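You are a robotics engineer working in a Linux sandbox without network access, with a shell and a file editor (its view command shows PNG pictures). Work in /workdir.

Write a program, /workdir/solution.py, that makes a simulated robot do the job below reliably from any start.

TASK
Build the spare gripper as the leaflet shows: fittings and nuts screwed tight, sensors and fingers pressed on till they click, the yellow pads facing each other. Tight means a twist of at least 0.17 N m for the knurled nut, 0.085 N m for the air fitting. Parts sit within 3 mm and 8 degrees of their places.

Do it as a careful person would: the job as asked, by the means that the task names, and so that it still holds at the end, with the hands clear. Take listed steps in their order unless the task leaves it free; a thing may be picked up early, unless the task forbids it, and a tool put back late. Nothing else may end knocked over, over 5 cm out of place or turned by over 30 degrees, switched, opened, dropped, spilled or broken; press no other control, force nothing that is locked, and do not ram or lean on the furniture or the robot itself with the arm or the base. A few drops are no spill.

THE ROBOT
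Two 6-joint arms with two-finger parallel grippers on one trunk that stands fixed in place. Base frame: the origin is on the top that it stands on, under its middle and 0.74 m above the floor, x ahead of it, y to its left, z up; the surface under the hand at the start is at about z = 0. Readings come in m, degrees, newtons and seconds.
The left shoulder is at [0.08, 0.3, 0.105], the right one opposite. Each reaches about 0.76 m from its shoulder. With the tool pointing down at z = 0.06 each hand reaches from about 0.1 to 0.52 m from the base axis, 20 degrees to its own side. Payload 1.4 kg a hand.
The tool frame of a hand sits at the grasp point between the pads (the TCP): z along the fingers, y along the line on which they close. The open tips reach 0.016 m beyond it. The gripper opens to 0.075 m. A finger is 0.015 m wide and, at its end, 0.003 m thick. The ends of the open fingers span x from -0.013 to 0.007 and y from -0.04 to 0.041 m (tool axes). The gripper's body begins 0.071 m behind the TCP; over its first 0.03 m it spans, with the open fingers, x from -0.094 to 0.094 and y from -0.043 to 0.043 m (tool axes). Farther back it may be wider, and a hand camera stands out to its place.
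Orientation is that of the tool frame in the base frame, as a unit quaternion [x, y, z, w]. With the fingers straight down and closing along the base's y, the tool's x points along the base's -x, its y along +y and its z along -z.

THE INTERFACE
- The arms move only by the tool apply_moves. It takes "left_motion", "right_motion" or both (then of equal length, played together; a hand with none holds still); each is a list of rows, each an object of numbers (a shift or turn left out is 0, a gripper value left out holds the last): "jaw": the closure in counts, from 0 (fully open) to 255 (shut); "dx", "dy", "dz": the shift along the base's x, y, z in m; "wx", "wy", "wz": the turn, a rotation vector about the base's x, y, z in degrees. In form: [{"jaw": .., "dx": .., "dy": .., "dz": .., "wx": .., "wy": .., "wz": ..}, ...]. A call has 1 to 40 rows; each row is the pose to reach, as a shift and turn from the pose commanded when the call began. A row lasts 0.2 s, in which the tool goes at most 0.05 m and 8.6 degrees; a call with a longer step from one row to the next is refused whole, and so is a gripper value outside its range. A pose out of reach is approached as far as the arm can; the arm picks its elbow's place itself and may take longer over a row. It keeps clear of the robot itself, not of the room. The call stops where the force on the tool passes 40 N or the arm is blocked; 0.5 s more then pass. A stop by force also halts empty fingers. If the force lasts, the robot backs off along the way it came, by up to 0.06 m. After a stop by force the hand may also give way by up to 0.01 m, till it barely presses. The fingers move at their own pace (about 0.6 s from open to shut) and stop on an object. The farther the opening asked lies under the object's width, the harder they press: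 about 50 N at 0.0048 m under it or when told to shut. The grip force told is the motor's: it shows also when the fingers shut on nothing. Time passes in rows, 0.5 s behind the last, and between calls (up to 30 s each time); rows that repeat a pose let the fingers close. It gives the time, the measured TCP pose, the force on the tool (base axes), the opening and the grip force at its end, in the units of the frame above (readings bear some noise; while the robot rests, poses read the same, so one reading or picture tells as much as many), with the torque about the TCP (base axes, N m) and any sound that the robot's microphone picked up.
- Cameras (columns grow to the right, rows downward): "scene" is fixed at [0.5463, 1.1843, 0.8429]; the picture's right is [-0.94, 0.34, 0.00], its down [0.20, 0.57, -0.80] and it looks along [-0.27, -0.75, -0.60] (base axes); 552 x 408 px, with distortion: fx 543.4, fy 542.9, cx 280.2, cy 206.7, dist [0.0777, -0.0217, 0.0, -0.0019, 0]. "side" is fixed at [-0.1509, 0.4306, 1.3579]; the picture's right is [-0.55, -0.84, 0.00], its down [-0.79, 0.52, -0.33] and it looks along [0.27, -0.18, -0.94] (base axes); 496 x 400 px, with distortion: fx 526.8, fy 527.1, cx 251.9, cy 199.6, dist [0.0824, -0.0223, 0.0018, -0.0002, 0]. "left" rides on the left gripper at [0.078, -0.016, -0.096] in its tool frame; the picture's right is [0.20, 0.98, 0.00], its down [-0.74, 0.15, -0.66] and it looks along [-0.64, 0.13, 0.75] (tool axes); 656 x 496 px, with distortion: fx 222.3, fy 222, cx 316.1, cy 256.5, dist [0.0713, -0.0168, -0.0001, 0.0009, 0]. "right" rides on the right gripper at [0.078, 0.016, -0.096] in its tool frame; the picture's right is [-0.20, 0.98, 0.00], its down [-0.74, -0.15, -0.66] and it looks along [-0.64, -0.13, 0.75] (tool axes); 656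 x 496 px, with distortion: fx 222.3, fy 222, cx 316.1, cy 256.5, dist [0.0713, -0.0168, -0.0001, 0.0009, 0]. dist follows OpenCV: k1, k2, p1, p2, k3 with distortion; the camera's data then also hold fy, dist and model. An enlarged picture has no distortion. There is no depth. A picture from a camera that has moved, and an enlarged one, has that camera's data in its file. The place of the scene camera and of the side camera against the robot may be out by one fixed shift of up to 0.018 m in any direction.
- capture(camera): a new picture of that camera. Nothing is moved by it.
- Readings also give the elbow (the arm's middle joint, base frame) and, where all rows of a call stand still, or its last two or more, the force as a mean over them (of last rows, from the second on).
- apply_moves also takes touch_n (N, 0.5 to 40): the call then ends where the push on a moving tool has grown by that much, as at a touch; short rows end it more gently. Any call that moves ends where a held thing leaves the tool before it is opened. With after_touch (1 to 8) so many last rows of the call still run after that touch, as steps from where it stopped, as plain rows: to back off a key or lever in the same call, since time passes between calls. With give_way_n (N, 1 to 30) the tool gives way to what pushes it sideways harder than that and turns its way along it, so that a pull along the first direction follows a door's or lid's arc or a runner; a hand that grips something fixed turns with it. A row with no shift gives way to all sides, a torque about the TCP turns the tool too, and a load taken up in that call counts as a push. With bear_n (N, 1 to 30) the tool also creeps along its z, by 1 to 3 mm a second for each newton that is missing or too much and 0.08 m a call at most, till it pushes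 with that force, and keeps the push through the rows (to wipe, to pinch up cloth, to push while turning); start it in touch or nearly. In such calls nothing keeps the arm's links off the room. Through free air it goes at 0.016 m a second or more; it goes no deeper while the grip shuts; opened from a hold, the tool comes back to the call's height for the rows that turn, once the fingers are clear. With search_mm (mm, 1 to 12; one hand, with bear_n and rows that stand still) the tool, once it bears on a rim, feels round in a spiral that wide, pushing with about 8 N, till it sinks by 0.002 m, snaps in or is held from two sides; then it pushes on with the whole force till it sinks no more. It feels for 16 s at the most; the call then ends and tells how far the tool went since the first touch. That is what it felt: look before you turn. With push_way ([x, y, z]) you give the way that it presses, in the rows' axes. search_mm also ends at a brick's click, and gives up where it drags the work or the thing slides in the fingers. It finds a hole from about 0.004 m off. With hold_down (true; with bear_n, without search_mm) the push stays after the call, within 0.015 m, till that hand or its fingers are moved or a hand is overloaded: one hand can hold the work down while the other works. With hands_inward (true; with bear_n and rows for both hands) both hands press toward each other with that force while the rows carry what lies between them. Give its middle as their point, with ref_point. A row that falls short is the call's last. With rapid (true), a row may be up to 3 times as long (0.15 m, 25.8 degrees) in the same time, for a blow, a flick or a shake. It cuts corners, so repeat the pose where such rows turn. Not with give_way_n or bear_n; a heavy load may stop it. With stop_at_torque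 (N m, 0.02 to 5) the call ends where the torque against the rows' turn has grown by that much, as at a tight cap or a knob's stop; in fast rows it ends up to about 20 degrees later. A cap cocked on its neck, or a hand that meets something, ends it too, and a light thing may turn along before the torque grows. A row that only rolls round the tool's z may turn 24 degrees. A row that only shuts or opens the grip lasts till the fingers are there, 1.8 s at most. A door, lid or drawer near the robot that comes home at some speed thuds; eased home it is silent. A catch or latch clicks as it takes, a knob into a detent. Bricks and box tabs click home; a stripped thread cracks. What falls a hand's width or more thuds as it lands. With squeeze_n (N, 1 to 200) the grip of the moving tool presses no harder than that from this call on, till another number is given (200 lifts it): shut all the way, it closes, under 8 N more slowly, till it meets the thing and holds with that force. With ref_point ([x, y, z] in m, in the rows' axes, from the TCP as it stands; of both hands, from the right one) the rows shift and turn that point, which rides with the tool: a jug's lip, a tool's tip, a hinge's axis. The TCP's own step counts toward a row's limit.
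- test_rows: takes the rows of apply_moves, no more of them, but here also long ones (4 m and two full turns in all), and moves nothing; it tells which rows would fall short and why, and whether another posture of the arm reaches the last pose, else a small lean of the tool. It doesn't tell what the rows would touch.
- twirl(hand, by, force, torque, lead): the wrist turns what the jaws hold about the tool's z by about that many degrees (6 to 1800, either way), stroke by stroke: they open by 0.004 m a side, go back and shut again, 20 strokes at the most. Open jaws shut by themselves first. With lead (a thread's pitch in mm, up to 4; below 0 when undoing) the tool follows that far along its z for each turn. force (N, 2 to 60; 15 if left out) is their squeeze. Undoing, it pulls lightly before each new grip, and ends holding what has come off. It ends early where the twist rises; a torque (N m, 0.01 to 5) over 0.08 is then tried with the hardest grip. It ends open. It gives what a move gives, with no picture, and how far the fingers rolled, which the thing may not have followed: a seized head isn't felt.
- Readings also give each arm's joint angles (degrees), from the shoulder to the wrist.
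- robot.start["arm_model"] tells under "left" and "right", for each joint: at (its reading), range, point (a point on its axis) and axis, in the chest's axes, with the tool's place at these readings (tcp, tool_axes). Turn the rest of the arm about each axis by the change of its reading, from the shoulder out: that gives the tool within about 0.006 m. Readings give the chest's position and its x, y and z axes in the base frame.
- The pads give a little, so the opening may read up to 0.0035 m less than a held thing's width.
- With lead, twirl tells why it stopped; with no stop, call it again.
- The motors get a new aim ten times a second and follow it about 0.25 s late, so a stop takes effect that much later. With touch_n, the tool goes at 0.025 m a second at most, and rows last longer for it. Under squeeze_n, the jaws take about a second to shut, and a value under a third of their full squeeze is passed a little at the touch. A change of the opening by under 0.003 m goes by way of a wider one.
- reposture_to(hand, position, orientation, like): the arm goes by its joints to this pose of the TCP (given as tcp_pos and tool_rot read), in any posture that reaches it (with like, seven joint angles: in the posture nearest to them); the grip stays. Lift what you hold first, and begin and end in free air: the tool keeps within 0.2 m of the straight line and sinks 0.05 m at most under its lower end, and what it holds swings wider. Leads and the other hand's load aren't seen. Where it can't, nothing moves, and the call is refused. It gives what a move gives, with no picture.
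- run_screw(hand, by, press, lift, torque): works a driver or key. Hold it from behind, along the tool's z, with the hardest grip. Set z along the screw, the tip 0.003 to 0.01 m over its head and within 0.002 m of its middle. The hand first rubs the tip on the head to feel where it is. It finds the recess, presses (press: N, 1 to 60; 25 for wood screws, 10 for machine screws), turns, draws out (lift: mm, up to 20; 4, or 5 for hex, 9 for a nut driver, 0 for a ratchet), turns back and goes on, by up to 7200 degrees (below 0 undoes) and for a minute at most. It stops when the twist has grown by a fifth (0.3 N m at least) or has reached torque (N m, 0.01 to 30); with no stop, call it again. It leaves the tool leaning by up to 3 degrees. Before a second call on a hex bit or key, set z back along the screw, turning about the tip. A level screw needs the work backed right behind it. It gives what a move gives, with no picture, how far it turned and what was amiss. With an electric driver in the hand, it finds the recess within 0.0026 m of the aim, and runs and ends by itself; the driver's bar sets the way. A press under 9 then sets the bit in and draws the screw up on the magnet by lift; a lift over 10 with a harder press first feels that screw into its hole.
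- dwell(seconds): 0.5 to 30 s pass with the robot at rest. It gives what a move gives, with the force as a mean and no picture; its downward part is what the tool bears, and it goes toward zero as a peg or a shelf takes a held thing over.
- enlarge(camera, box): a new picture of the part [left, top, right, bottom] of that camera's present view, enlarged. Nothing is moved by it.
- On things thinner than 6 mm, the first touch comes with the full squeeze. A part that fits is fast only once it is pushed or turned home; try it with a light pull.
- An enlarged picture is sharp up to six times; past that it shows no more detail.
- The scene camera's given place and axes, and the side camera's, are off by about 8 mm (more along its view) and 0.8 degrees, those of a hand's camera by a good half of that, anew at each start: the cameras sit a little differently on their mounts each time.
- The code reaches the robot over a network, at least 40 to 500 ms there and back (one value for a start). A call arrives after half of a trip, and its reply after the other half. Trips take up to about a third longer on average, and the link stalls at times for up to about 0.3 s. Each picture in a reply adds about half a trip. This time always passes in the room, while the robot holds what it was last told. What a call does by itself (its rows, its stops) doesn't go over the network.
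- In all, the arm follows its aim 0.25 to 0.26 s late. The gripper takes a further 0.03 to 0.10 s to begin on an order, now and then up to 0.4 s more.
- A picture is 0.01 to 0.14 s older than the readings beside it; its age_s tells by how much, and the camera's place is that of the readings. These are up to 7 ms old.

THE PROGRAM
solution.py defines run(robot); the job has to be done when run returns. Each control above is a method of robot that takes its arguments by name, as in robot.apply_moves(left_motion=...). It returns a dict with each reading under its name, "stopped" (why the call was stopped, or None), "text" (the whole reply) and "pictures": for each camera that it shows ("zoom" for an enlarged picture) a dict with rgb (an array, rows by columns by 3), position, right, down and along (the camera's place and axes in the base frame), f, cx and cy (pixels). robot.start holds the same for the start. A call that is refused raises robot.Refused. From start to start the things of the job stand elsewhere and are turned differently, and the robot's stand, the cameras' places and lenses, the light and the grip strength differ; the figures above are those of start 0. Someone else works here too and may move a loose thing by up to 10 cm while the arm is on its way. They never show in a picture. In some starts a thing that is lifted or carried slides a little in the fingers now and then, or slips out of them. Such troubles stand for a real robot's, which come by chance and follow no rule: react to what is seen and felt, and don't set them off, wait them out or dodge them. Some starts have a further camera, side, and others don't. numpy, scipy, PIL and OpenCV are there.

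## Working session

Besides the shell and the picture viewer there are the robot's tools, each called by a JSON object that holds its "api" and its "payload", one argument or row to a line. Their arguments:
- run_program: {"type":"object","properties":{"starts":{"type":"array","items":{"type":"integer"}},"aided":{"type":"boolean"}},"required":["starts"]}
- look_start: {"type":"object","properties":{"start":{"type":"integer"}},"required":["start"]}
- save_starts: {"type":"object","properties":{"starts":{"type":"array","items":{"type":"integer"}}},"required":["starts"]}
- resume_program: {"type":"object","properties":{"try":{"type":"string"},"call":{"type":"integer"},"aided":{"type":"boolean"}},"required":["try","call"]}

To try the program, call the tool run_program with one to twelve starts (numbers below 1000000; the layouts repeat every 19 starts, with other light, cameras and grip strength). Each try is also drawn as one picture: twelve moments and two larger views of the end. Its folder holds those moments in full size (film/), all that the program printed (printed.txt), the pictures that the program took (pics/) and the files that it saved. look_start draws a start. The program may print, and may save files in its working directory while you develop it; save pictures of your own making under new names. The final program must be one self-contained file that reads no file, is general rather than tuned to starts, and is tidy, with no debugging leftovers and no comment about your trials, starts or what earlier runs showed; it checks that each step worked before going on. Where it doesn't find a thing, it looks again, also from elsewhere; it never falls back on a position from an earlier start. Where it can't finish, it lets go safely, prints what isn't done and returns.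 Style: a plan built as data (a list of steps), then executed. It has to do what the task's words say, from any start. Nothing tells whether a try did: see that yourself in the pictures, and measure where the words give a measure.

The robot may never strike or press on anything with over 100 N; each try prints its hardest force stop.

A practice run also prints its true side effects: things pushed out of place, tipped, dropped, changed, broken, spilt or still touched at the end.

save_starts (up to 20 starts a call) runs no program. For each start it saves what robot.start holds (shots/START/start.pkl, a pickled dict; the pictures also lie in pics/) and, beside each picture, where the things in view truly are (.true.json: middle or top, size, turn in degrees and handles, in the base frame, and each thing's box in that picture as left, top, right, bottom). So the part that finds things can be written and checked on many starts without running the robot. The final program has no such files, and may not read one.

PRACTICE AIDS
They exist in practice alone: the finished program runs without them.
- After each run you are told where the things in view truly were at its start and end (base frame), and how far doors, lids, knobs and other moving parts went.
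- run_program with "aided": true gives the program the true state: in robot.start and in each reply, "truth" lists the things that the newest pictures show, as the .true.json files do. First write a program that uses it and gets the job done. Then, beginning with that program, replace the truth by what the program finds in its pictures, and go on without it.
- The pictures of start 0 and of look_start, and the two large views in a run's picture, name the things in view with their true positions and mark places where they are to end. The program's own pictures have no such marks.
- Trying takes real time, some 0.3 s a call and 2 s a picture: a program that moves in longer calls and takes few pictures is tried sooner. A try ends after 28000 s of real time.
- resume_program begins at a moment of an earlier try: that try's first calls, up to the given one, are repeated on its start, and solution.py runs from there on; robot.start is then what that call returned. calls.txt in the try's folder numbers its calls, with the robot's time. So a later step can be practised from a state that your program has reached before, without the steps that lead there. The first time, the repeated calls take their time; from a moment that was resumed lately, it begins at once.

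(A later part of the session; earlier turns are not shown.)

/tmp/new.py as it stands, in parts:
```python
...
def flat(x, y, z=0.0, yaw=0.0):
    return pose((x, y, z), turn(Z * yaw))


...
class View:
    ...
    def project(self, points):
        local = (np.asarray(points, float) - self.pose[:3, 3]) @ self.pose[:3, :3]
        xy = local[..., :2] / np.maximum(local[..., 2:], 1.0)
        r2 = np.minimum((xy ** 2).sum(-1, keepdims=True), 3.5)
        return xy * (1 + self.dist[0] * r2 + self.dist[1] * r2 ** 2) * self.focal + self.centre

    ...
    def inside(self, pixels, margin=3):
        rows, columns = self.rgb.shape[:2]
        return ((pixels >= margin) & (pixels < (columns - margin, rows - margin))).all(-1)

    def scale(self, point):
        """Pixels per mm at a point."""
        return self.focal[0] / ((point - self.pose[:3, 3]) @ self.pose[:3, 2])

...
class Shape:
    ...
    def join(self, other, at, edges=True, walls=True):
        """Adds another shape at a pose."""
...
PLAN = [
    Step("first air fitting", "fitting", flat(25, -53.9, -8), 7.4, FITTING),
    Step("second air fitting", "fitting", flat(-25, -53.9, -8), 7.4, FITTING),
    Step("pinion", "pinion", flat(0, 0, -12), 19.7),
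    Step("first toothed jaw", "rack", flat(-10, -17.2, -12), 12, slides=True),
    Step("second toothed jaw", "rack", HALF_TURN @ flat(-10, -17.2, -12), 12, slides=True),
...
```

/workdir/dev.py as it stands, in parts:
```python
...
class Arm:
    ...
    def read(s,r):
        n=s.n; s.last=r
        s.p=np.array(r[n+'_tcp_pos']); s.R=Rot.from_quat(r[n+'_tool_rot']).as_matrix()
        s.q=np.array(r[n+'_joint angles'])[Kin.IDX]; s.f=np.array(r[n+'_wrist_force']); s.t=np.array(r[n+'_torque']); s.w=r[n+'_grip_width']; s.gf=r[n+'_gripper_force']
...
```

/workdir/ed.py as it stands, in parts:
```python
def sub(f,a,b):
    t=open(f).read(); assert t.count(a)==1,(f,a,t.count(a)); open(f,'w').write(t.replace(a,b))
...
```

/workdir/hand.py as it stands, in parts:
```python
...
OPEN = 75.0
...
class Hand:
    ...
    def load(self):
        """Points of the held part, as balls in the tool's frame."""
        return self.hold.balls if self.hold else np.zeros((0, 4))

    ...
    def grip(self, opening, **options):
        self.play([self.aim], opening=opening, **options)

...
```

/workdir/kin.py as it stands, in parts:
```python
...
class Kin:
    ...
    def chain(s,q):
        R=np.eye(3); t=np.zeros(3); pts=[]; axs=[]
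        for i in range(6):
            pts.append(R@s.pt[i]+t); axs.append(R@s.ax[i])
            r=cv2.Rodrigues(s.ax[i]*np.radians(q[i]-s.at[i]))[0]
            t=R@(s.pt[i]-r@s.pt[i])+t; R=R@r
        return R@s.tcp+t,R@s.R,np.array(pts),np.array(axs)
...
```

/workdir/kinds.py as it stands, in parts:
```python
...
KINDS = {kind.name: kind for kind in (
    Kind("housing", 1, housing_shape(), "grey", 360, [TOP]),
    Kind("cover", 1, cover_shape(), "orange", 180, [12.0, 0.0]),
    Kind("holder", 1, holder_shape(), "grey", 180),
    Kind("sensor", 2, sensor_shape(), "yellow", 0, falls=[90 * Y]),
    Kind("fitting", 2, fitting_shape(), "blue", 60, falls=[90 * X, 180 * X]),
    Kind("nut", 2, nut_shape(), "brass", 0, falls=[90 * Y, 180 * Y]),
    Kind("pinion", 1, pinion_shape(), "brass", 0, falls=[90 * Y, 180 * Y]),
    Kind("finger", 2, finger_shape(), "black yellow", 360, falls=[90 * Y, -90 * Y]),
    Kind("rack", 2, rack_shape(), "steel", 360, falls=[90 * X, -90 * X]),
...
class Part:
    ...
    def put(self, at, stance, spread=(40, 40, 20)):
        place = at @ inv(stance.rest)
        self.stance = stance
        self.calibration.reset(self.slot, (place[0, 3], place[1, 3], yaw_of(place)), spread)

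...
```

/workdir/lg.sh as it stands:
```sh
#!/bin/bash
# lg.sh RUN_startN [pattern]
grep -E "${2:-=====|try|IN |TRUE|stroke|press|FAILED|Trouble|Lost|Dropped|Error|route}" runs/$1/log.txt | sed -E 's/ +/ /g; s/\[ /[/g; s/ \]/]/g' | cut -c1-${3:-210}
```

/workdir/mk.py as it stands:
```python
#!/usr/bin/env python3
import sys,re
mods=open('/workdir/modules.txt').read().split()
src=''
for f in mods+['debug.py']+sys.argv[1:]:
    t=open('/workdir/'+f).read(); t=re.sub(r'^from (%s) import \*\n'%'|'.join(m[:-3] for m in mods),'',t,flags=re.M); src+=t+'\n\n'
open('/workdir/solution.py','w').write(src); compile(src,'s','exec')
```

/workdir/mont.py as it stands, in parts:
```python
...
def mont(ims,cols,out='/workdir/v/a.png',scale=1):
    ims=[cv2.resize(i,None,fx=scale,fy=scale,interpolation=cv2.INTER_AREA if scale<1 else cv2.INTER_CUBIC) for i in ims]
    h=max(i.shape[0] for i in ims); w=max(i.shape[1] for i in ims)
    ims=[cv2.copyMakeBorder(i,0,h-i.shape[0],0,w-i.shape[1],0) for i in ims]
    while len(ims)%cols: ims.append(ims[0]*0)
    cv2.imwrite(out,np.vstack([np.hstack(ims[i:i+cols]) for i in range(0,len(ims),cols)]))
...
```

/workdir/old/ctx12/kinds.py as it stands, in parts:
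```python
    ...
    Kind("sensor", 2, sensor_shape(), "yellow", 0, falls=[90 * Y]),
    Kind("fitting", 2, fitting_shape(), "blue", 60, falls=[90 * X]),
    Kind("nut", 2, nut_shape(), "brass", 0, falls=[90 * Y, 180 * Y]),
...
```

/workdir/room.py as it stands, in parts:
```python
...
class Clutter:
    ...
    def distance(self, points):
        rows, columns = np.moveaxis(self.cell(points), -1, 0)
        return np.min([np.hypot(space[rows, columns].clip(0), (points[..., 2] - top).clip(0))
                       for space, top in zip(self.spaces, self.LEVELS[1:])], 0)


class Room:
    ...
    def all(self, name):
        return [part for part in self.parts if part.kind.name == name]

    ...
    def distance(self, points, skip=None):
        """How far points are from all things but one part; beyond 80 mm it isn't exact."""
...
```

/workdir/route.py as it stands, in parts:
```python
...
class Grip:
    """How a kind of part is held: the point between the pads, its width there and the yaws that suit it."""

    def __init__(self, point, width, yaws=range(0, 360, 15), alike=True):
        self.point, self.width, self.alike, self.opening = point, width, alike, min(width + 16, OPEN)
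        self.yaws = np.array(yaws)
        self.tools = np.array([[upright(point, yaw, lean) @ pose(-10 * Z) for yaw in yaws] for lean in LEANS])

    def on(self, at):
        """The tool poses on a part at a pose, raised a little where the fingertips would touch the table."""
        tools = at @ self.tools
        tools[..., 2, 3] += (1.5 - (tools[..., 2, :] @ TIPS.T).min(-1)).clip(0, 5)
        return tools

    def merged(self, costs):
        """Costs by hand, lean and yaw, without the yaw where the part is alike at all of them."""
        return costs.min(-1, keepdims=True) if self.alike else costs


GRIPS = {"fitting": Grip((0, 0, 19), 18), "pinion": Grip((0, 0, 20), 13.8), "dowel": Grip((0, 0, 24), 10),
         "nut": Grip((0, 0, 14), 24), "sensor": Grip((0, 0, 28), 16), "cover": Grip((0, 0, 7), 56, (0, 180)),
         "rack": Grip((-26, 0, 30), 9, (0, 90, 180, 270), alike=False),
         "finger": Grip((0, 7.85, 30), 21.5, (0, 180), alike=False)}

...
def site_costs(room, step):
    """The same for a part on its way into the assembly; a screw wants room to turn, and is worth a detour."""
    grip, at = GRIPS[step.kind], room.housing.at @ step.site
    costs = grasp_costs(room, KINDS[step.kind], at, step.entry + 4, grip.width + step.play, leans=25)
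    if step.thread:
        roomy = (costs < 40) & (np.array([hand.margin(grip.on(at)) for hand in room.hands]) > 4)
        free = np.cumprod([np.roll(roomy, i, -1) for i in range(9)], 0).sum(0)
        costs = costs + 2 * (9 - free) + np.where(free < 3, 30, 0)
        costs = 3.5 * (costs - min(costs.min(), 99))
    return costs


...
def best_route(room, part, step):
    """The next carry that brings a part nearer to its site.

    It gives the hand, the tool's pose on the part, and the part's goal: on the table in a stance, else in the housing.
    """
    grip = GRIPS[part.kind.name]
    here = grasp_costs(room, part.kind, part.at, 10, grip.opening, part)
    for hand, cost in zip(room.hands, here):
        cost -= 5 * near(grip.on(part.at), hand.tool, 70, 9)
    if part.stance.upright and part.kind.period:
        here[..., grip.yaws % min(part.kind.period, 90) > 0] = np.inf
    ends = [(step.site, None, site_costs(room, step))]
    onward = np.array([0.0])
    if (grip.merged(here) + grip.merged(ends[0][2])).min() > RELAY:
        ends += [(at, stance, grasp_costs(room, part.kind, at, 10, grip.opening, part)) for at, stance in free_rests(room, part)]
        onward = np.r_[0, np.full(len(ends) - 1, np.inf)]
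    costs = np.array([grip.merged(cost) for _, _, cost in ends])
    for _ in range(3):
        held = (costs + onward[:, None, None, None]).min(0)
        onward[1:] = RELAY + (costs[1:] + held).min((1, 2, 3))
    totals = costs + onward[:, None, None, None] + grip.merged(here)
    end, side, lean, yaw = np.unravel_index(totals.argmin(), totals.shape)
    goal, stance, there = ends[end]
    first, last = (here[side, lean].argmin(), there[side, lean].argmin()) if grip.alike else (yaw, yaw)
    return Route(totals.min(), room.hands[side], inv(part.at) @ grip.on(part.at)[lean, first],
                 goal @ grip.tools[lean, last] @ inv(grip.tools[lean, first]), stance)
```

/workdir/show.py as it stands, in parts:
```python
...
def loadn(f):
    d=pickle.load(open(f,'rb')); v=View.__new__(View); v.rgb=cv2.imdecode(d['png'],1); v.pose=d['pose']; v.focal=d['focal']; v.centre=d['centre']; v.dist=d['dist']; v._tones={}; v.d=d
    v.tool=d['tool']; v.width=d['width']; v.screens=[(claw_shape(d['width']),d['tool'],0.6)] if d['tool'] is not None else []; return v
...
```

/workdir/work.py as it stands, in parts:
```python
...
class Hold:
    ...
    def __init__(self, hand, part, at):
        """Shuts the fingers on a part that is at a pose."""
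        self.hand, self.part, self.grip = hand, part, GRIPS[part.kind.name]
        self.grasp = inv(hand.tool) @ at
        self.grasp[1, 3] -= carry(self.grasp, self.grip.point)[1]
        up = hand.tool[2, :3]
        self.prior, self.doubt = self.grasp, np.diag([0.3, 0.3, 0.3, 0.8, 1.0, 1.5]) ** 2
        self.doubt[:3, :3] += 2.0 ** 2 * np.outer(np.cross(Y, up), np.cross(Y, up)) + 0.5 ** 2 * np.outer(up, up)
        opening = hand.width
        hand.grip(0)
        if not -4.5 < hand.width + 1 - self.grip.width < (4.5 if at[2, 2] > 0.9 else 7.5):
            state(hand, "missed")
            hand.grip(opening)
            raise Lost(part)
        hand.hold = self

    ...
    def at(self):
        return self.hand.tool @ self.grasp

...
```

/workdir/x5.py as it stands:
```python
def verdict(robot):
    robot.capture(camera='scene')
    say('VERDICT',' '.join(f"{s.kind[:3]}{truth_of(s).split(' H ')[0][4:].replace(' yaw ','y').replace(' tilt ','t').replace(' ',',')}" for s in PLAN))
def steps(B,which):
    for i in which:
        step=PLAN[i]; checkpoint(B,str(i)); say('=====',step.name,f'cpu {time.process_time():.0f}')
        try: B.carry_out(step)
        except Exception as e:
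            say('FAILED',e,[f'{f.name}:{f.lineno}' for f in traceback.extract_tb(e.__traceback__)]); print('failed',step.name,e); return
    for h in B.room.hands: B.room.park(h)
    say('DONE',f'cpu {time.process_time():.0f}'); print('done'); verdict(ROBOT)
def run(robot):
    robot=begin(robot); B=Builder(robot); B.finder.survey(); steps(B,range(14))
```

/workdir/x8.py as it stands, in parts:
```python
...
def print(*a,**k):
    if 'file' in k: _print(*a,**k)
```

```bash
cd /workdir; for s in 204 206 209; do echo == $s; ./lg.sh 033_start$s 'INJECT|FAILED|TROUBLE|=====' 200 | tail -40; done; cat debug.py; cat t65.py; cat t87.py
```

```text
== 204
[46 106s] ===== pinion cpu 60 drop
[58 121s] INJECT drop pinion 6 13 [385.16 65.56 57.33]
[61 123s] INJECT now [([287.0, 223.0, 30.0], -96.0, 0), ([388.0, 38.0, 10.0], 11.0, 90)]
[61 123s] TROUBLE the pinion has left the fingers in ['mount', 'fetch', 'approach', 'travel', 'swing']
[125 220s] ===== first toothed jaw cpu 72 drop
[135 231s] INJECT drop rack 2 10 [142.25 136.84 56.83]
[138 233s] INJECT now [([287.0, 223.0, 30.0], -96.0, 0), ([360.0, 69.0, 18.0], 11.0, 0), ([144.0, 137.0, 18.0], -98.0, 0)]
[138 233s] TROUBLE the rack has left the fingers in ['mount', 'fetch', 'approach', 'travel', 'swing']
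[184 300s] ===== second toothed jaw cpu 84 part
[184 300s] INJECT move rack [142.92 136.75] -> [156.22 120.99] -24
[219 345s] ===== first dowel pin cpu 89 drop
[230 360s] INJECT drop dowel 4 17 [416.03 212.57 85.85]
[233 362s] INJECT now [([287.0, 223.0, 30.0], -96.0, 0), ([86.0, 38.0, 14.0], -41.0, 0), ([433.0, 186.0, 5.0], -146.0, 90)]
[233 362s] TROUBLE the dowel has left the fingers in ['mount', 'fetch', 'approach', 'travel', 'swing']
[276 432s] ===== cover cpu 104 None
[307 467s] ===== first knurled nut cpu 106 housing
[307 467s] INJECT move housing [290.06 222.15] -> [254.92 216.85] -1
[322 487s] TROUBLE the housing isn't where it was in ['mount', 'fetch', 'align', 'see_housing']
[487 720s] ===== first sensor cpu 140 drop
[497 732s] INJECT drop sensor 5 16 [150.57 38.7 82.31]
[500 734s] INJECT now [([288.0, 222.0, 30.0], -95.0, 0), ([365.0, -218.0, 24.0], -9.0, 0), ([150.0, 0.0, 8.0], 178.0, 90)]
[500 734s] TROUBLE the sensor has left the fingers in ['mount', 'fetch', 'approach', 'travel', 'swing']
[567 834s] ===== first finger cpu 161 drop
[578 852s] INJECT drop finger 6 30 [172.29 520.84 48.34]
[581 854s] INJECT now [([288.0, 222.0, 30.0], -95.0, 0), ([-3.0, 420.0, 34.0], 105.0, 0), ([143.0, 532.0, 19.0], 61.0, 90)]
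[581 854s] TROUBLE the finger has left the fingers in ['mount', 'fetch', 'approach', 'travel', 'swing']
[647 1027s] TROUBLE the finger isn't where it was in ['mount', 'fetch', 'pick', 'see']
[761 1278s] FAILED Hopeless("the finger can't be found") ['run:2268', 'carry_out:2138', 'mount:2107', 'require:1482', 'search:1498']
== 206
[43 104s] ===== pinion cpu 57 drop
[59 127s] INJECT drop pinion 4 16 [544.33 -237.27 50.75]
[62 130s] INJECT now [([332.0, 68.0, 30.0], -91.0, 0), ([532.0, -177.0, 13.0], 26.0, 0)]
[62 130s] TROUBLE the pinion has left the fingers in ['mount', 'fetch', 'approach', 'travel', 'swing']
[105 194s] ===== first toothed jaw cpu 65 None
[154 252s] ===== second toothed jaw cpu 69 drop
[169 270s] INJECT drop rack 4 13 [457.96 303.16 45.57]
[172 272s] INJECT now [([332.0, 68.0, 30.0], -91.0, 0), ([317.0, 77.0, 44.0], -90.0, 0), ([434.0, 298.0, 7.0], 77.0, 90)]
[172 272s] TROUBLE the rack has left the fingers in ['mount', 'fetch', 'approach', 'travel', 'swing']
[191 318s] TROUBLE the rack isn't where it was in ['mount', 'fetch', 'pick', 'see']
[210 374s] TROUBLE the rack isn't where it was in ['mount', 'fetch', 'pick', 'see']
[292 510s] ===== first dowel pin cpu 131 housing
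[292 510s] INJECT move housing [334.78 70.14] -> [339.05 98.53] 18
[305 531s] TROUBLE the housing isn't where it was in ['mount', 'fetch', 'align', 'see_housing']
[355 606s] ===== cover cpu 141 drop
[367 625s] INJECT drop cover 4 13 [372.19 321.11 67.02]
[370 627s] INJECT now [([332.0, 68.0, 30.0], -91.0, 0), ([370.0, 317.0, 16.0], -85.0, 0)]
[370 627s] TROUBLE the cover has left the fingers in ['mount', 'fetch', 'approach', 'travel', 'swing']
[411 700s] ===== first knurled nut cpu 155 part
[411 700s] INJECT move nut [217.56 67.67] -> [187.14 60.68] 25
[413 705s] TROUBLE the nut isn't where it was in ['mount', 'fetch', 'pick', 'see']
[554 932s] ===== first sensor cpu 175 drop
[563 943s] INJECT drop sensor 1 15 [156.81 90.07 23.5]
[566 946s] INJECT now [([332.0, 68.0, 30.0], -91.0, 0), ([165.0, 51.0, 8.0], -165.0, 90), ([363.0, -288.0, 24.0], -109.0, 0)]
[566 946s] TROUBLE the sensor has left the fingers in ['mount', 'fetch', 'approach', 'travel', 'swing']
[615 1023s] ===== first finger cpu 185 drop
[626 1041s] INJECT drop finger 8 20 [255.77 393.25 54.42]
[629 1043s] INJECT now [([332.0, 68.0, 30.0], -91.0, 0), ([279.0, 433.0, 19.0], -29.0, 90), ([175.0, 182.0, 34.0], 170.0, 0)]
[629 1043s] TROUBLE the finger has left the fingers in ['mount', 'fetch', 'approach', 'travel', 'swing']
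[645 1085s] TROUBLE the finger isn't where it was in ['mount', 'fetch', 'pick', 'see']
[759 1358s] FAILED Hopeless("the finger can't be found") ['run:2268', 'carry_out:2138', 'mount:2107', 'require:1482', 'search:1498']
== 209
[43 101s] ===== pinion cpu 58 drop
[55 119s] INJECT drop pinion 5 11 [319.3 95.29 55.33]
[58 121s] INJECT now [([363.0, 182.0, 30.0], -91.0, 0), ([332.0, 74.0, 13.0], 145.0, 0)]
[58 121s] TROUBLE the pinion has left the fingers in ['mount', 'fetch', 'approach', 'travel', 'swing']
[113 200s] ===== first toothed jaw cpu 68 housing
[113 200s] INJECT move housing [365.85 181.53] -> [342.19 189.17] 6
[125 216s] TROUBLE the housing isn't where it was in ['mount', 'fetch', 'align', 'see_housing']
[189 305s] TROUBLE the first toothed jaw isn't seen in its place in ['mount', 'check']
[230 348s] ===== second toothed jaw cpu 83 drop
[240 367s] INJECT drop rack 10 43 [214.99 419.62 104.99]
[243 369s] INJECT now [([363.0, 182.0, 30.0], -91.0, 0), ([216.0, 415.0, 18.0], -58.0, 0), ([348.0, 192.0, 44.0], -91.0, 0)]
[243 369s] TROUBLE the rack has left the fingers in ['mount', 'fetch', 'approach', 'travel', 'swing']
[289 429s] ===== first dowel pin cpu 95 drop
[300 445s] INJECT drop dowel 5 12 [252.12 -42.74 49.2]
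[303 448s] INJECT now [([363.0, 182.0, 30.0], -91.0, 0), ([230.0, -189.0, 14.0], 55.0, 0), ([251.0, -44.0, 5.0], 35.0, 90)]
[303 448s] TROUBLE the dowel has left the fingers in ['mount', 'fetch', 'approach', 'travel', 'swing']
[351 528s] ===== cover cpu 108 None
[405 593s] ===== first knurled nut cpu 110 part
[405 593s] INJECT move nut [298.41 -65.09] -> [322.21 -57.02] -13
[546 802s] ===== first sensor cpu 127 drop
[559 817s] INJECT drop sensor 4 12 [407.02 67.83 61.36]
[562 819s] INJECT now [([363.0, 181.0, 30.0], -91.0, 0), ([501.0, 181.0, 24.0], 33.0, 0), ([448.0, 46.0, 8.0], 63.0, 90)]
[562 819s] TROUBLE the sensor has left the fingers in ['mount', 'fetch', 'approach', 'travel', 'swing']
[610 902s] TROUBLE the first sensor didn't click in ['mount', 'press']
[643 939s] TROUBLE the first sensor isn't seen in its place in ['mount', 'check']
[660 959s] ===== first finger cpu 141 drop
[670 974s] INJECT drop finger 5 26 [341.38 360.83 77.13]
[673 977s] INJECT now [([362.0, 181.0, 30.0], -91.0, 0), ([429.0, 571.0, 34.0], -34.0, 0), ([328.0, 411.0, 19.0], 4.0, 90)]
[673 977s] TROUBLE the finger has left the fingers in ['mount', 'fetch', 'approach', 'travel', 'swing']
[797 1280s] FAILED Hopeless("the finger can't be found") ['run:2268', 'carry_out:2138', 'mount:2107', 'require:1482', 'search:1498']
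import pickle, sys, time, copy, os
np.set_printoptions(precision=2,suppress=True,linewidth=200)
class Counted:
    def __init__(s,robot): s.__dict__.update(robot=robot,n=0,start=robot.start,Refused=robot.Refused,t=0,truth=robot.start.get('truth'),truths=[robot.start.get('truth') or []])
    def __getattr__(s,name):
        f=getattr(s.robot,name)
        def call(**kw):
            try: r=f(**kw)
            finally: s.n+=1
            s.t=r.get('time_s',s.t)
            if r.get('truth'): s.truth=r['truth']; s.truths[1:]=[r['truth']]
            return r
        return call
SHAPES={k:v.shape for k,v in KINDS.items()}
ROBOT=None; NOTE=[0]
def say(*a): print(f'[{ROBOT.n} {ROBOT.t:.0f}s]',*a,file=open('log.txt','a'),flush=True)
def note(tag,view,shape=None,at=None,match=None,**kw):
    if ROBOT is None: return
    NOTE[0]+=1; name=f'n{ROBOT.n:04d}_{tag}'+(f'{NOTE[0]}' if tag=='over' else '')
    kind=[k for k,v in SHAPES.items() if v is shape]
    d=dict(pose=view.pose,focal=view.focal,centre=view.centre,dist=view.dist,png=cv2.imencode('.jpg',view.rgb,[1,93])[1],kind=kind[0] if kind else None,sh=None if kind or shape is None else shape.__dict__,at=at,match=match,tool=getattr(view,'tool',None),width=getattr(view,'width',None),side=getattr(getattr(view,'hand',None),'side',None),**kw)
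    pickle.dump(d,open(name+'.pkl','wb'))
def extra(reply):
    keys=('time_s','left_','right_','chest'); return ' | '.join(l for l in reply['text'].split('\n') if not l.startswith(keys) and 'joints allow' not in l)
def state(h,tag=''):
    say(tag,'p',h.tool[:3,3],'lag',gap(h.read,h.aim)[:3].round(1),'f',h.force,'tq',h.torque,f'w {h.width:.1f} g {h.squeeze:.0f}',extra(h.reply))
NAMES={'gripper housing':'housing','pinion':'pinion','gripper cover':'cover','toothed jaw':'rack','dowel pin':'dowel','gripper finger':'finger','knurled nut':'nut','air fitting':'fitting','jaw sensor':'sensor','pin holder':'holder'}
def true_things(truth=None):
    out={}
    for t in truth or ROBOT.truth:
        if t['name'] in NAMES:
            k=NAMES[t['name']]; at=flat(t['centre'][0]*1000,t['centre'][1]*1000,t['foot_top_z'][0]*1000,t['yaw'])
            out.setdefault(k,[]).append(at@flat(0,2.5,TOP) if k=='housing' else at)
    return out
class Pk(pickle.Pickler):
    def persistent_id(s,o):
        if isinstance(o,Counted): return ('robot',)
        if isinstance(o,type) and globals().get(o.__name__) is o and o.__module__ in ('<run_path>','__main__'): return ('cls',o.__name__)
        if isinstance(o,Kind) and (KINDS.get(o.name) is o or o is REST): return ('kind',o.name)
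        if isinstance(o,Stance): return next((('stance',k.name,i) for k in KINDS.values() for i,st in enumerate(k.stances) if st is o),None)
        if isinstance(o,Shape):
            for k,v in SHAPES.items():
                if v is o: return ('shape',k)
        if type(o).__name__=='function' and '<locals>' in o.__qualname__: return ('none',)
class Up(pickle.Unpickler):
    def persistent_load(s,p): return ROBOT if p[0]=='robot' else globals()[p[1]] if p[0]=='cls' else SHAPES[p[1]] if p[0]=='shape' else KINDS.get(p[1],REST) if p[0]=='kind' else KINDS[p[1]].stances[p[2]] if p[0]=='stance' else None
def checkpoint(obj,tag):
    Pk(open(f'ck_{tag}.pk','wb')).dump((ROBOT.n,obj)); say('CHECKPOINT',tag)
def restore(path):
    ROBOT.n,obj=Up(open('/workdir/runs/'+path,'rb')).load(); return obj
def begin(robot):
    global ROBOT
    ROBOT=Counted(robot); return ROBOT

import traceback
def P_(t): return flat(t['centre'][0]*1000,t['centre'][1]*1000,t['foot_top_z'][0]*1000,t['yaw'])
def true_gap(part):
    T=[t for tr in ROBOT.truths[-1:]+ROBOT.truths[:1] for t in tr if NAMES.get(t['name'])==part.kind.name]
    if not T: return ''
    t=min(T,key=lambda t:np.linalg.norm(np.multiply(t['centre'],1000)-part.middle)); return f"true {(np.multiply(t['centre'],1000)-part.middle)[:2].round(1)} yaw {t['yaw']} tilt {t['tilt']}"
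def truth_of(step):
    T=ROBOT.truth or []; H=[t for t in T if t['name']=='gripper housing']; M=[t for t in T if NAMES.get(t['name'])==step.kind]
    if not H or not M: return ''
    Hh=P_(H[0])@flat(0,2.5,TOP); t=min(M,key=lambda t:np.linalg.norm((inv(Hh)@P_(t))[:3,3]-step.site[:3,3])); r=inv(Hh)@P_(t)
    return f"TRUE {(r[:3,3]-step.site[:3,3]).round(1)} yaw {yaw_of(inv(step.site)@r):.0f} tilt {t['tilt']} H {H[0]['centre'][:2]} {H[0]['yaw']}"
from off import *
import show,sys
class H_: pass
def over(d,B,pat='over*'):
    out=[]
    for f in sorted(glob.glob(f'runs/{d}/n*_{pat}.pkl')):
        v=show.loadn(f); w=View.__new__(View); w.__dict__=v.__dict__; w.hand=H_(); w.hand.table=B.room.hands[v.d['side']=='right'].table; w.screens=[(claw_shape(round(v.width)),v.tool,0.6)]; w.f=f; out.append(w)
    return out
if __name__=='__main__':
  B=load('runs/030_start146/ck_13.pk')[1]; V=over('030_start146',B); K=KINDS['finger']; T=flat(539,423,0,-178)
  for vs in (V[:14],V[14:28],V[28:]):
    print([ (round(v.scale(T[:3,3]),1),np.round(likeness(v,K.shape,T),2).tolist()) for v in vs if likeness(v,K.shape,T)[1]>0.05])
    for sc,poses in K.stances[0].sweep(vs,TABLE,B.room.parts,8): print('  ',round(sc,2),[(p[:2,3].round().tolist(),round(yaw_of(p))) for p in poses], [round(Candidate(K,K.stances[0],p,vs,B.room.parts).worth,2) for p in poses])
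    print([(c.middle.round().tolist(),round(yaw_of(c.at)),K.stances.index(c.stance),round(c.worth,2)) for c in spot(K,K.stances,vs,TABLE,B.room.parts,4)])
from off import *
r=np.random.default_rng(1)
for d in ('031_start154','031_start158'):
  for i in (0,2,3,5,8,10,12):
    n,B=load(f'runs/{d}/ck_{i}.pk'); room=B.room; room.shunned=[]; step=PLAN[i]; p=room.all(step.kind)[0]
    for k,st in enumerate(p.kind.stances[1:],1):
        out=[]
        for _ in range(4):
            while True:
                xy=r.uniform((120,-400),(450,400))
                if room.distance(np.array([[*xy,10.]]),p)[0]>p.kind.reach+15: break
            p.put(flat(*xy,0,r.uniform(0,360))@st.rest,st); chain=[]
            for _ in range(6):
                R=best_route(room,p,step); chain.append(f"{R.hand.side[0]}{R.cost:.0f}")
                if R.stance is None or np.isinf(R.cost): break
                p.put(R.goal,R.stance)
            out.append('>'.join(chain))
        print(step.kind,k,out,flush=True)
```

```bash
cd /workdir; cat show.py | head -60; cat off.py; cat t86.py; ls runs/033_start209 | tail -80 | tr '\n' ' '
```

```text
#!/usr/bin/env python3
import sys; sys.path.insert(0,'/workdir')
from tools import *; from kinds import *
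SHAPES={k:v.shape for k,v in KINDS.items()}
def loadn(f):
    d=pickle.load(open(f,'rb')); v=View.__new__(View); v.rgb=cv2.imdecode(d['png'],1); v.pose=d['pose']; v.focal=d['focal']; v.centre=d['centre']; v.dist=d['dist']; v._tones={}; v.d=d
    v.tool=d['tool']; v.width=d['width']; v.screens=[(claw_shape(d['width']),d['tool'],0.6)] if d['tool'] is not None else []; return v
if __name__=='__main__':
    cols=int(sys.argv[1]); sc=float(sys.argv[2]); ims=[]
    for f in sys.argv[3:]:
        v=loadn(f); d=v.d; more=[(SHAPES[k],a) for k,a in d.get('more',[])]; sh=SHAPES.get(d['kind'])
        if d.get('sh'): sh=Shape(); sh.__dict__=d['sh']
        im=draw(v,[(sh,d['at'])] if sh and d['at'] is not None else [],v.screens+[(s,a,1.0) for s,a in more],gamma=0.6); im=draw(v,more,v.screens,im=im)
        if d['side']: im=flip(im)
        cv2.putText(im,f.split('/')[-1][1:-4]+(f" {d['match']:.2f}" if d['match'] else ''),(5,int(14/sc)),0,0.45/sc,(0,255,255),max(1,int(1/sc+.5))); ims.append(im)
    mont(ims,cols,scale=sc)
# offline: exec the built solution in this namespace
import os; os.environ['OMP_NUM_THREADS']='1'
exec(compile(open('/workdir/solution.py').read(),'solution.py','exec'),globals())
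import glob
class _R: n=0; t=0; truth=None; truths=[[]]
ROBOT=_R(); QUIET=[True]
def say(*a):
    if not QUIET[0]: print(*a)
def note(*a,**k): pass
class Pk2(Pk):
    def persistent_id(s,o):
        if type(o).__name__=='Replay': return ('robot',)
        if isinstance(o,type) and globals().get(o.__name__) is o and o.__module__=='off': return ('cls',o.__name__)
        return super().persistent_id(o)
def load(path): return Up(open(path,'rb')).load()
def unpack(r): return {**r,'pictures':{k:{**p,'rgb':cv2.imdecode(p['png'],1)} for k,p in r['pictures'].items()}}
class Replay:
    def __init__(s,i):
        d=pickle.load(open(sorted(glob.glob(f'/workdir/runs/*_start{i}/survey.pkl'))[-1],'rb')); s.start=unpack(d['start']); s.log=d['log']; s.i=0
    def __getattr__(s,name):
        def call(**kw):
            n,k,r=s.log[s.i]; s.i+=1; assert n==name,(n,name); return unpack(r)
        return call
def surveyed(i):
    R=Replay(i); B=Builder(R); views=[]
    for h in B.room.hands:
        for j in range(7):
            while R.log[R.i][0]=='apply_moves' and (j or R.log[R.i+1][0]=='apply_moves' and R.log[R.i+2][0]=='apply_moves'): h.take(R.apply_moves())
            if j==0:
                if R.log[R.i+1][0]=='apply_moves': h.take(R.apply_moves())
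                h.aim=h.read; h.find_camera()
            views.append(h.look())
        h.table=table_colour(views[-7:]); h.reply=None
    B.finder.calibrate(views); B.finder.take_stock(views,TABLE); return B
import show,glob,sys
from tools import *
ims=[]
for d,lo,p in (('032_start190',226,(320,190,45)),('032_start195',230,(383,191,42)),('032_start192',184,(467,205,8)),('032_start194',175,(316,-109,13))):
    V=[show.loadn(f) for f in sorted(glob.glob(f'runs/{d}/n*_over*.pkl')) if int(f.split('/n')[1][:4])>lo]
    p=np.array(p,float); V=[v for v in V if v.inside(v.project(p),40) and v.scale(p)>0]; V.sort(key=lambda v:-v.scale(p))
    for v in V[:3]:
        c=v.project(p); s=v.scale(p)*110; M=np.array([[160/s,0,160-c[0]*160/s],[0,160/s,130-c[1]*160/s]])
        ims.append(cv2.warpAffine(v.rgb,M,(320,260),flags=cv2.INTER_CUBIC)[::-1,::-1].copy())
mont(ims,3,scale=1)
n0585_housing.pkl n0590_held.pkl n0590_housing.pkl n0594_held.pkl n0594_housing.pkl n0601_held.pkl n0601_housing.pkl n0616_housing.pkl n0621_housing.pkl n0631_held.pkl n0631_housing.pkl n0643_check.pkl n0643_housing.pkl n0647_housing.pkl n0650_housing.pkl n0660_check.pkl n0660_housing.pkl n0662_see.pkl n0665_see.pkl n0669_held.pkl n0683_over195.pkl n0683_over196.pkl n0683_over197.pkl n0683_over198.pkl n0685_inspect.pkl n0701_over200.pkl n0701_over201.pkl n0701_over202.pkl n0701_over203.pkl n0701_over204.pkl n0701_over205.pkl n0701_over206.pkl n0703_inspect.pkl n0705_inspect.pkl n0735_over209.pkl n0735_over210.pkl n0735_over211.pkl n0735_over212.pkl n0735_over213.pkl n0735_over214.pkl n0735_over215.pkl n0735_over216.pkl n0735_over217.pkl n0735_over218.pkl n0735_over219.pkl n0735_over220.pkl n0735_over221.pkl n0735_over222.pkl n0765_over223.pkl n0765_over224.pkl n0765_over225.pkl n0765_over226.pkl n0765_over227.pkl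 n0765_over228.pkl n0765_over229.pkl n0765_over230.pkl n0765_over231.pkl n0765_over232.pkl n0765_over233.pkl n0765_over234.pkl n0765_over235.pkl n0765_over236.pkl n0767_inspect.pkl n0797_over238.pkl n0797_over239.pkl n0797_over240.pkl n0797_over241.pkl n0797_over242.pkl n0797_over243.pkl n0797_over244.pkl n0797_over245.pkl n0797_over246.pkl n0797_over247.pkl n0797_over248.pkl n0797_over249.pkl n0797_over250.pkl n0797_over251.pkl pics printed.txt solution.py 
```

```bash
cd /workdir; export OMP_NUM_THREADS=1; python3 - <<'E'
import re
s=open('kinds.py').read()
s=s.replace('falls=[90 * X, 180 * X])','falls=[90 * X])').replace('falls=[90 * Y, -90 * Y])','falls=[90 * Y, -90 * Y, -90 * X])')
open('kinds.py','w').write(s)
E
./mk.py x5.py; cat > t89.py <<'E'
import show,glob,sys
from tools import *
ims=[]
for d,lo,p in (('033_start204',581,(143,532,19)),('033_start206',629,(279,433,19)),('033_start209',673,(328,411,19))):
    V=[show.loadn(f) for f in sorted(glob.glob(f'runs/{d}/n*_over*.pkl')) if int(f.split('/n')[1][:4])>lo]
    p=np.array(p,float); V=[v for v in V if v.inside(v.project(p),40) and v.scale(p)>0]; V.sort(key=lambda v:-v.scale(p))
    for v in V[:4]:
        c=v.project(p); s=v.scale(p)*70; M=np.array([[160/s,0,160-c[0]*160/s],[0,160/s,130-c[1]*160/s]])
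        ims.append(cv2.warpAffine(v.rgb,M,(320,260),flags=cv2.INTER_CUBIC)[::-1,::-1].copy())
mont(ims,4,scale=1)
E
python3 t89.py
```

```text
(no output)
```

View /workdir/v/a.png

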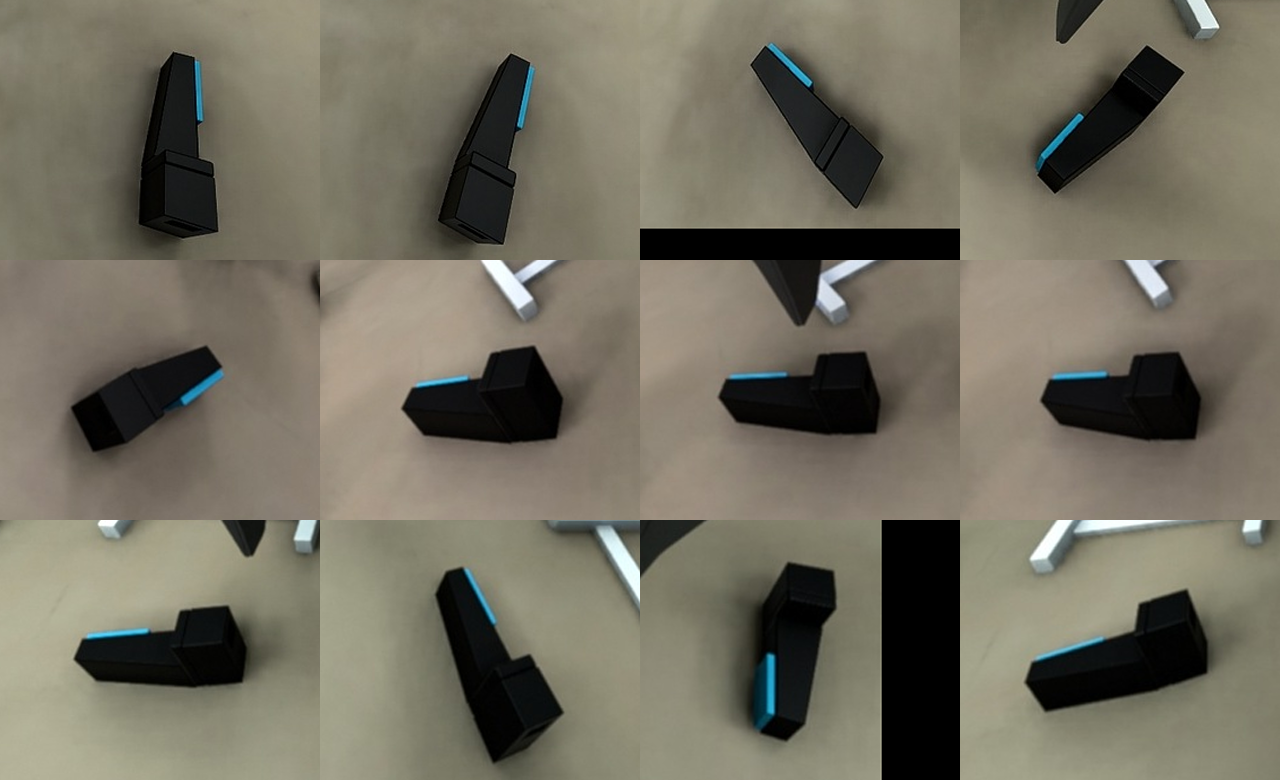

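```bash
cd /workdir; export OMP_NUM_THREADS=1; cat ed.py; python3 - <<'E'
from ed import *
sub('route.py','''    """How a kind of part is held: the point between the pads, its width there and the yaws that suit it."""

    def __init__(self, point, width, yaws=range(0, 360, 15), alike=True):
        self.point, self.width, self.alike, self.opening = point, width, alike, min(width + 16, OPEN)
        self.yaws = np.array(yaws)
''','''    """How a kind of part is held: the point between the pads and its width there.

    It can be held at a yaw of every pitch degrees; it has that width at every flats degrees.
    """

    def __init__(self, point, width, pitch=15, flats=15, alike=True):
        self.point, self.width, self.alike, self.opening = point, width, alike, min(width + 16, OPEN)
        yaws = np.arange(0, 360, pitch)
        self.askew = yaws % flats > 0
''')
sub('route.py','''GRIPS = {"fitting": Grip((0, 0, 19), 18),''','''GRIPS = {"fitting": Grip((0, 0, 19), 18, flats=60),''')
sub('route.py','''Grip((0, 0, 7), 56, (0, 180)),
         "rack": Grip((-26, 0, 30), 9, (0, 90, 180, 270), alike=False),
         "finger": Grip((0, 7.85, 30), 21.5, (0, 180), alike=False)}''','''Grip((0, 0, 7), 56, 180),
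         "rack": Grip((-26, 0, 30), 9, 90, alike=False), "finger": Grip((0, 7.85, 30), 21.5, 90, 180, alike=False)}''')
sub('route.py','''        costs = 3.5 * (costs - min(costs.min(), 99))
    return costs
''','''        return 3.5 * (costs - min(costs.min(), 99))
    return np.where(grip.askew, np.inf, costs)
''')
sub('route.py','''    if part.stance.upright and part.kind.period:
        here[..., grip.yaws % min(part.kind.period, 90) > 0] = np.inf
''','''    here[..., grip.askew & part.stance.upright] = np.inf
''')
sub('work.py','''        if not -4.5 < hand.width + 1 - self.grip.width < (4.5 if at[2, 2] > 0.9 else 7.5):''','''        if hand.width < 3 or abs(hand.width + 1 - self.grip.width) > (4.5 if at[2, 2] > 0.9 else 8):''')
E
grep -n "yaws" route.py work.py room.py hand.py; ./mk.py x5.py; cat > t90.py <<'E'
from off import *
for k in KINDS.values():
    print(k.name,[[len(p) for p in s.probes] for s in k.stances])
r=np.random.default_rng(1)
for d in ('031_start154','031_start158'):
  for i in (12,13):
    n,B=load(f'runs/{d}/ck_{i}.pk'); room=B.room; room.shunned=[]; step=PLAN[i]; p=room.all(step.kind)[0]
    for k,st in enumerate(p.kind.stances):
        out=[]
        for _ in range(4):
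            while True:
                xy=r.uniform((120,-400),(450,400))
                if room.distance(np.array([[*xy,10.]]),p)[0]>p.kind.reach+15: break
            p.put(flat(*xy,0,r.uniform(0,360))@st.rest,st); chain=[]
            for _ in range(6):
                R=best_route(room,p,step); chain.append(f"{R.hand.side[0]}{R.cost:.0f}")
                if R.stance is None or np.isinf(R.cost): break
                p.put(R.goal,R.stance)
            out.append('>'.join(chain))
        print(step.kind,k,out,flush=True)
E
python3 t90.py; ./lg.sh 033_start206 '' 220 | awk '/INJECT drop rack/,/===== first dowel/' | grep -v travel | head -70
```

```text
def sub(f,a,b):
    t=open(f).read(); assert t.count(a)==1,(f,a,t.count(a)); open(f,'w').write(t.replace(a,b))
def cut(f,a,b,new):
    t=open(f).read(); i=t.index(a); j=t.index(b,i+1) if b else len(t); open(f,'w').write(t[:i]+new+t[j:])
route.py:16:        yaws = np.arange(0, 360, pitch)
route.py:17:        self.askew = yaws % flats > 0
route.py:18:        self.tools = np.array([[upright(point, yaw, lean) @ pose(-10 * Z) for yaw in yaws] for lean in LEANS])
housing [[60, 15, 15, 15, 15]]
cover [[60, 15, 15, 15, 15], [60, 15, 15, 15, 15]]
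holder [[60, 15, 15, 15, 15]]
sensor [[16, 4, 4, 4, 4], [16, 4, 4, 4, 4]]
fitting [[16, 4, 4, 4, 4], [16, 4, 4, 4, 4]]
nut [[16, 4, 4, 4, 4], [16, 4, 4, 4, 4], [16, 4, 4, 4, 4]]
pinion [[16, 4, 4, 4, 4], [16, 4, 4, 4, 4], [16, 4, 4, 4, 4]]
finger [[32, 8, 8, 8, 8], [32, 8, 8, 8, 8], [32, 8, 8, 8, 8], [32, 8, 8, 8, 8]]
rack [[32, 8, 8, 8, 8], [32, 8, 8, 8, 8], [32, 8, 8, 8, 8]]
dowel [[16, 4, 4, 4, 4], [16, 4, 4, 4, 4]]
finger 0 ['l30>r2', 'r28>r2', 'l16', 'l9']
finger 1 ['r51>r2', 'l78>r28>r2', 'r77>r51>r2', 'l79>r51>r2']
finger 2 ['r80>r51>r2', 'r80>r51>r2', 'r77>r51>r2', 'linf']
finger 3 ['r78>r51>r1', 'l79>r50>r1', 'r50>r1', 'l79>l52>r2']
finger 0 ['r5', 'r52>r6', 'l15', 'l15']
finger 1 ['l54>l4', 'l80>l53>l4', 'r82>r56>r7', 'r81>l53>l4']
finger 2 ['r55>l6', 'l80>l54>l5', 'r55>l6', 'r80>r54>l6']
finger 3 ['r80>r54>l4', 'l59>l4', 'r113>l53>l4', 'r89>r54>l4']
finger 0 ['r15', 'r2', 'l28>r1', 'r2']
finger 1 ['r76>l50>r1', 'l81>l50>r1', 'linf', 'l75>l50>r1']
finger 2 ['l52>r1', 'r52>r3', 'linf', 'r54>r3']
finger 3 ['l50>r2', 'linf', 'r52>r1', 'linf']
finger 0 ['r6', 'r4', 'l30>r4', 'r7']
finger 1 ['r80>l54>r4', 'r153>r54>r5', 'r80>l54>r4', 'linf']
finger 2 ['r54>r5', 'linf', 'linf', 'l53>r4']
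finger 3 ['linf', 'linf', 'l53>r5', 'r53>r4']
```

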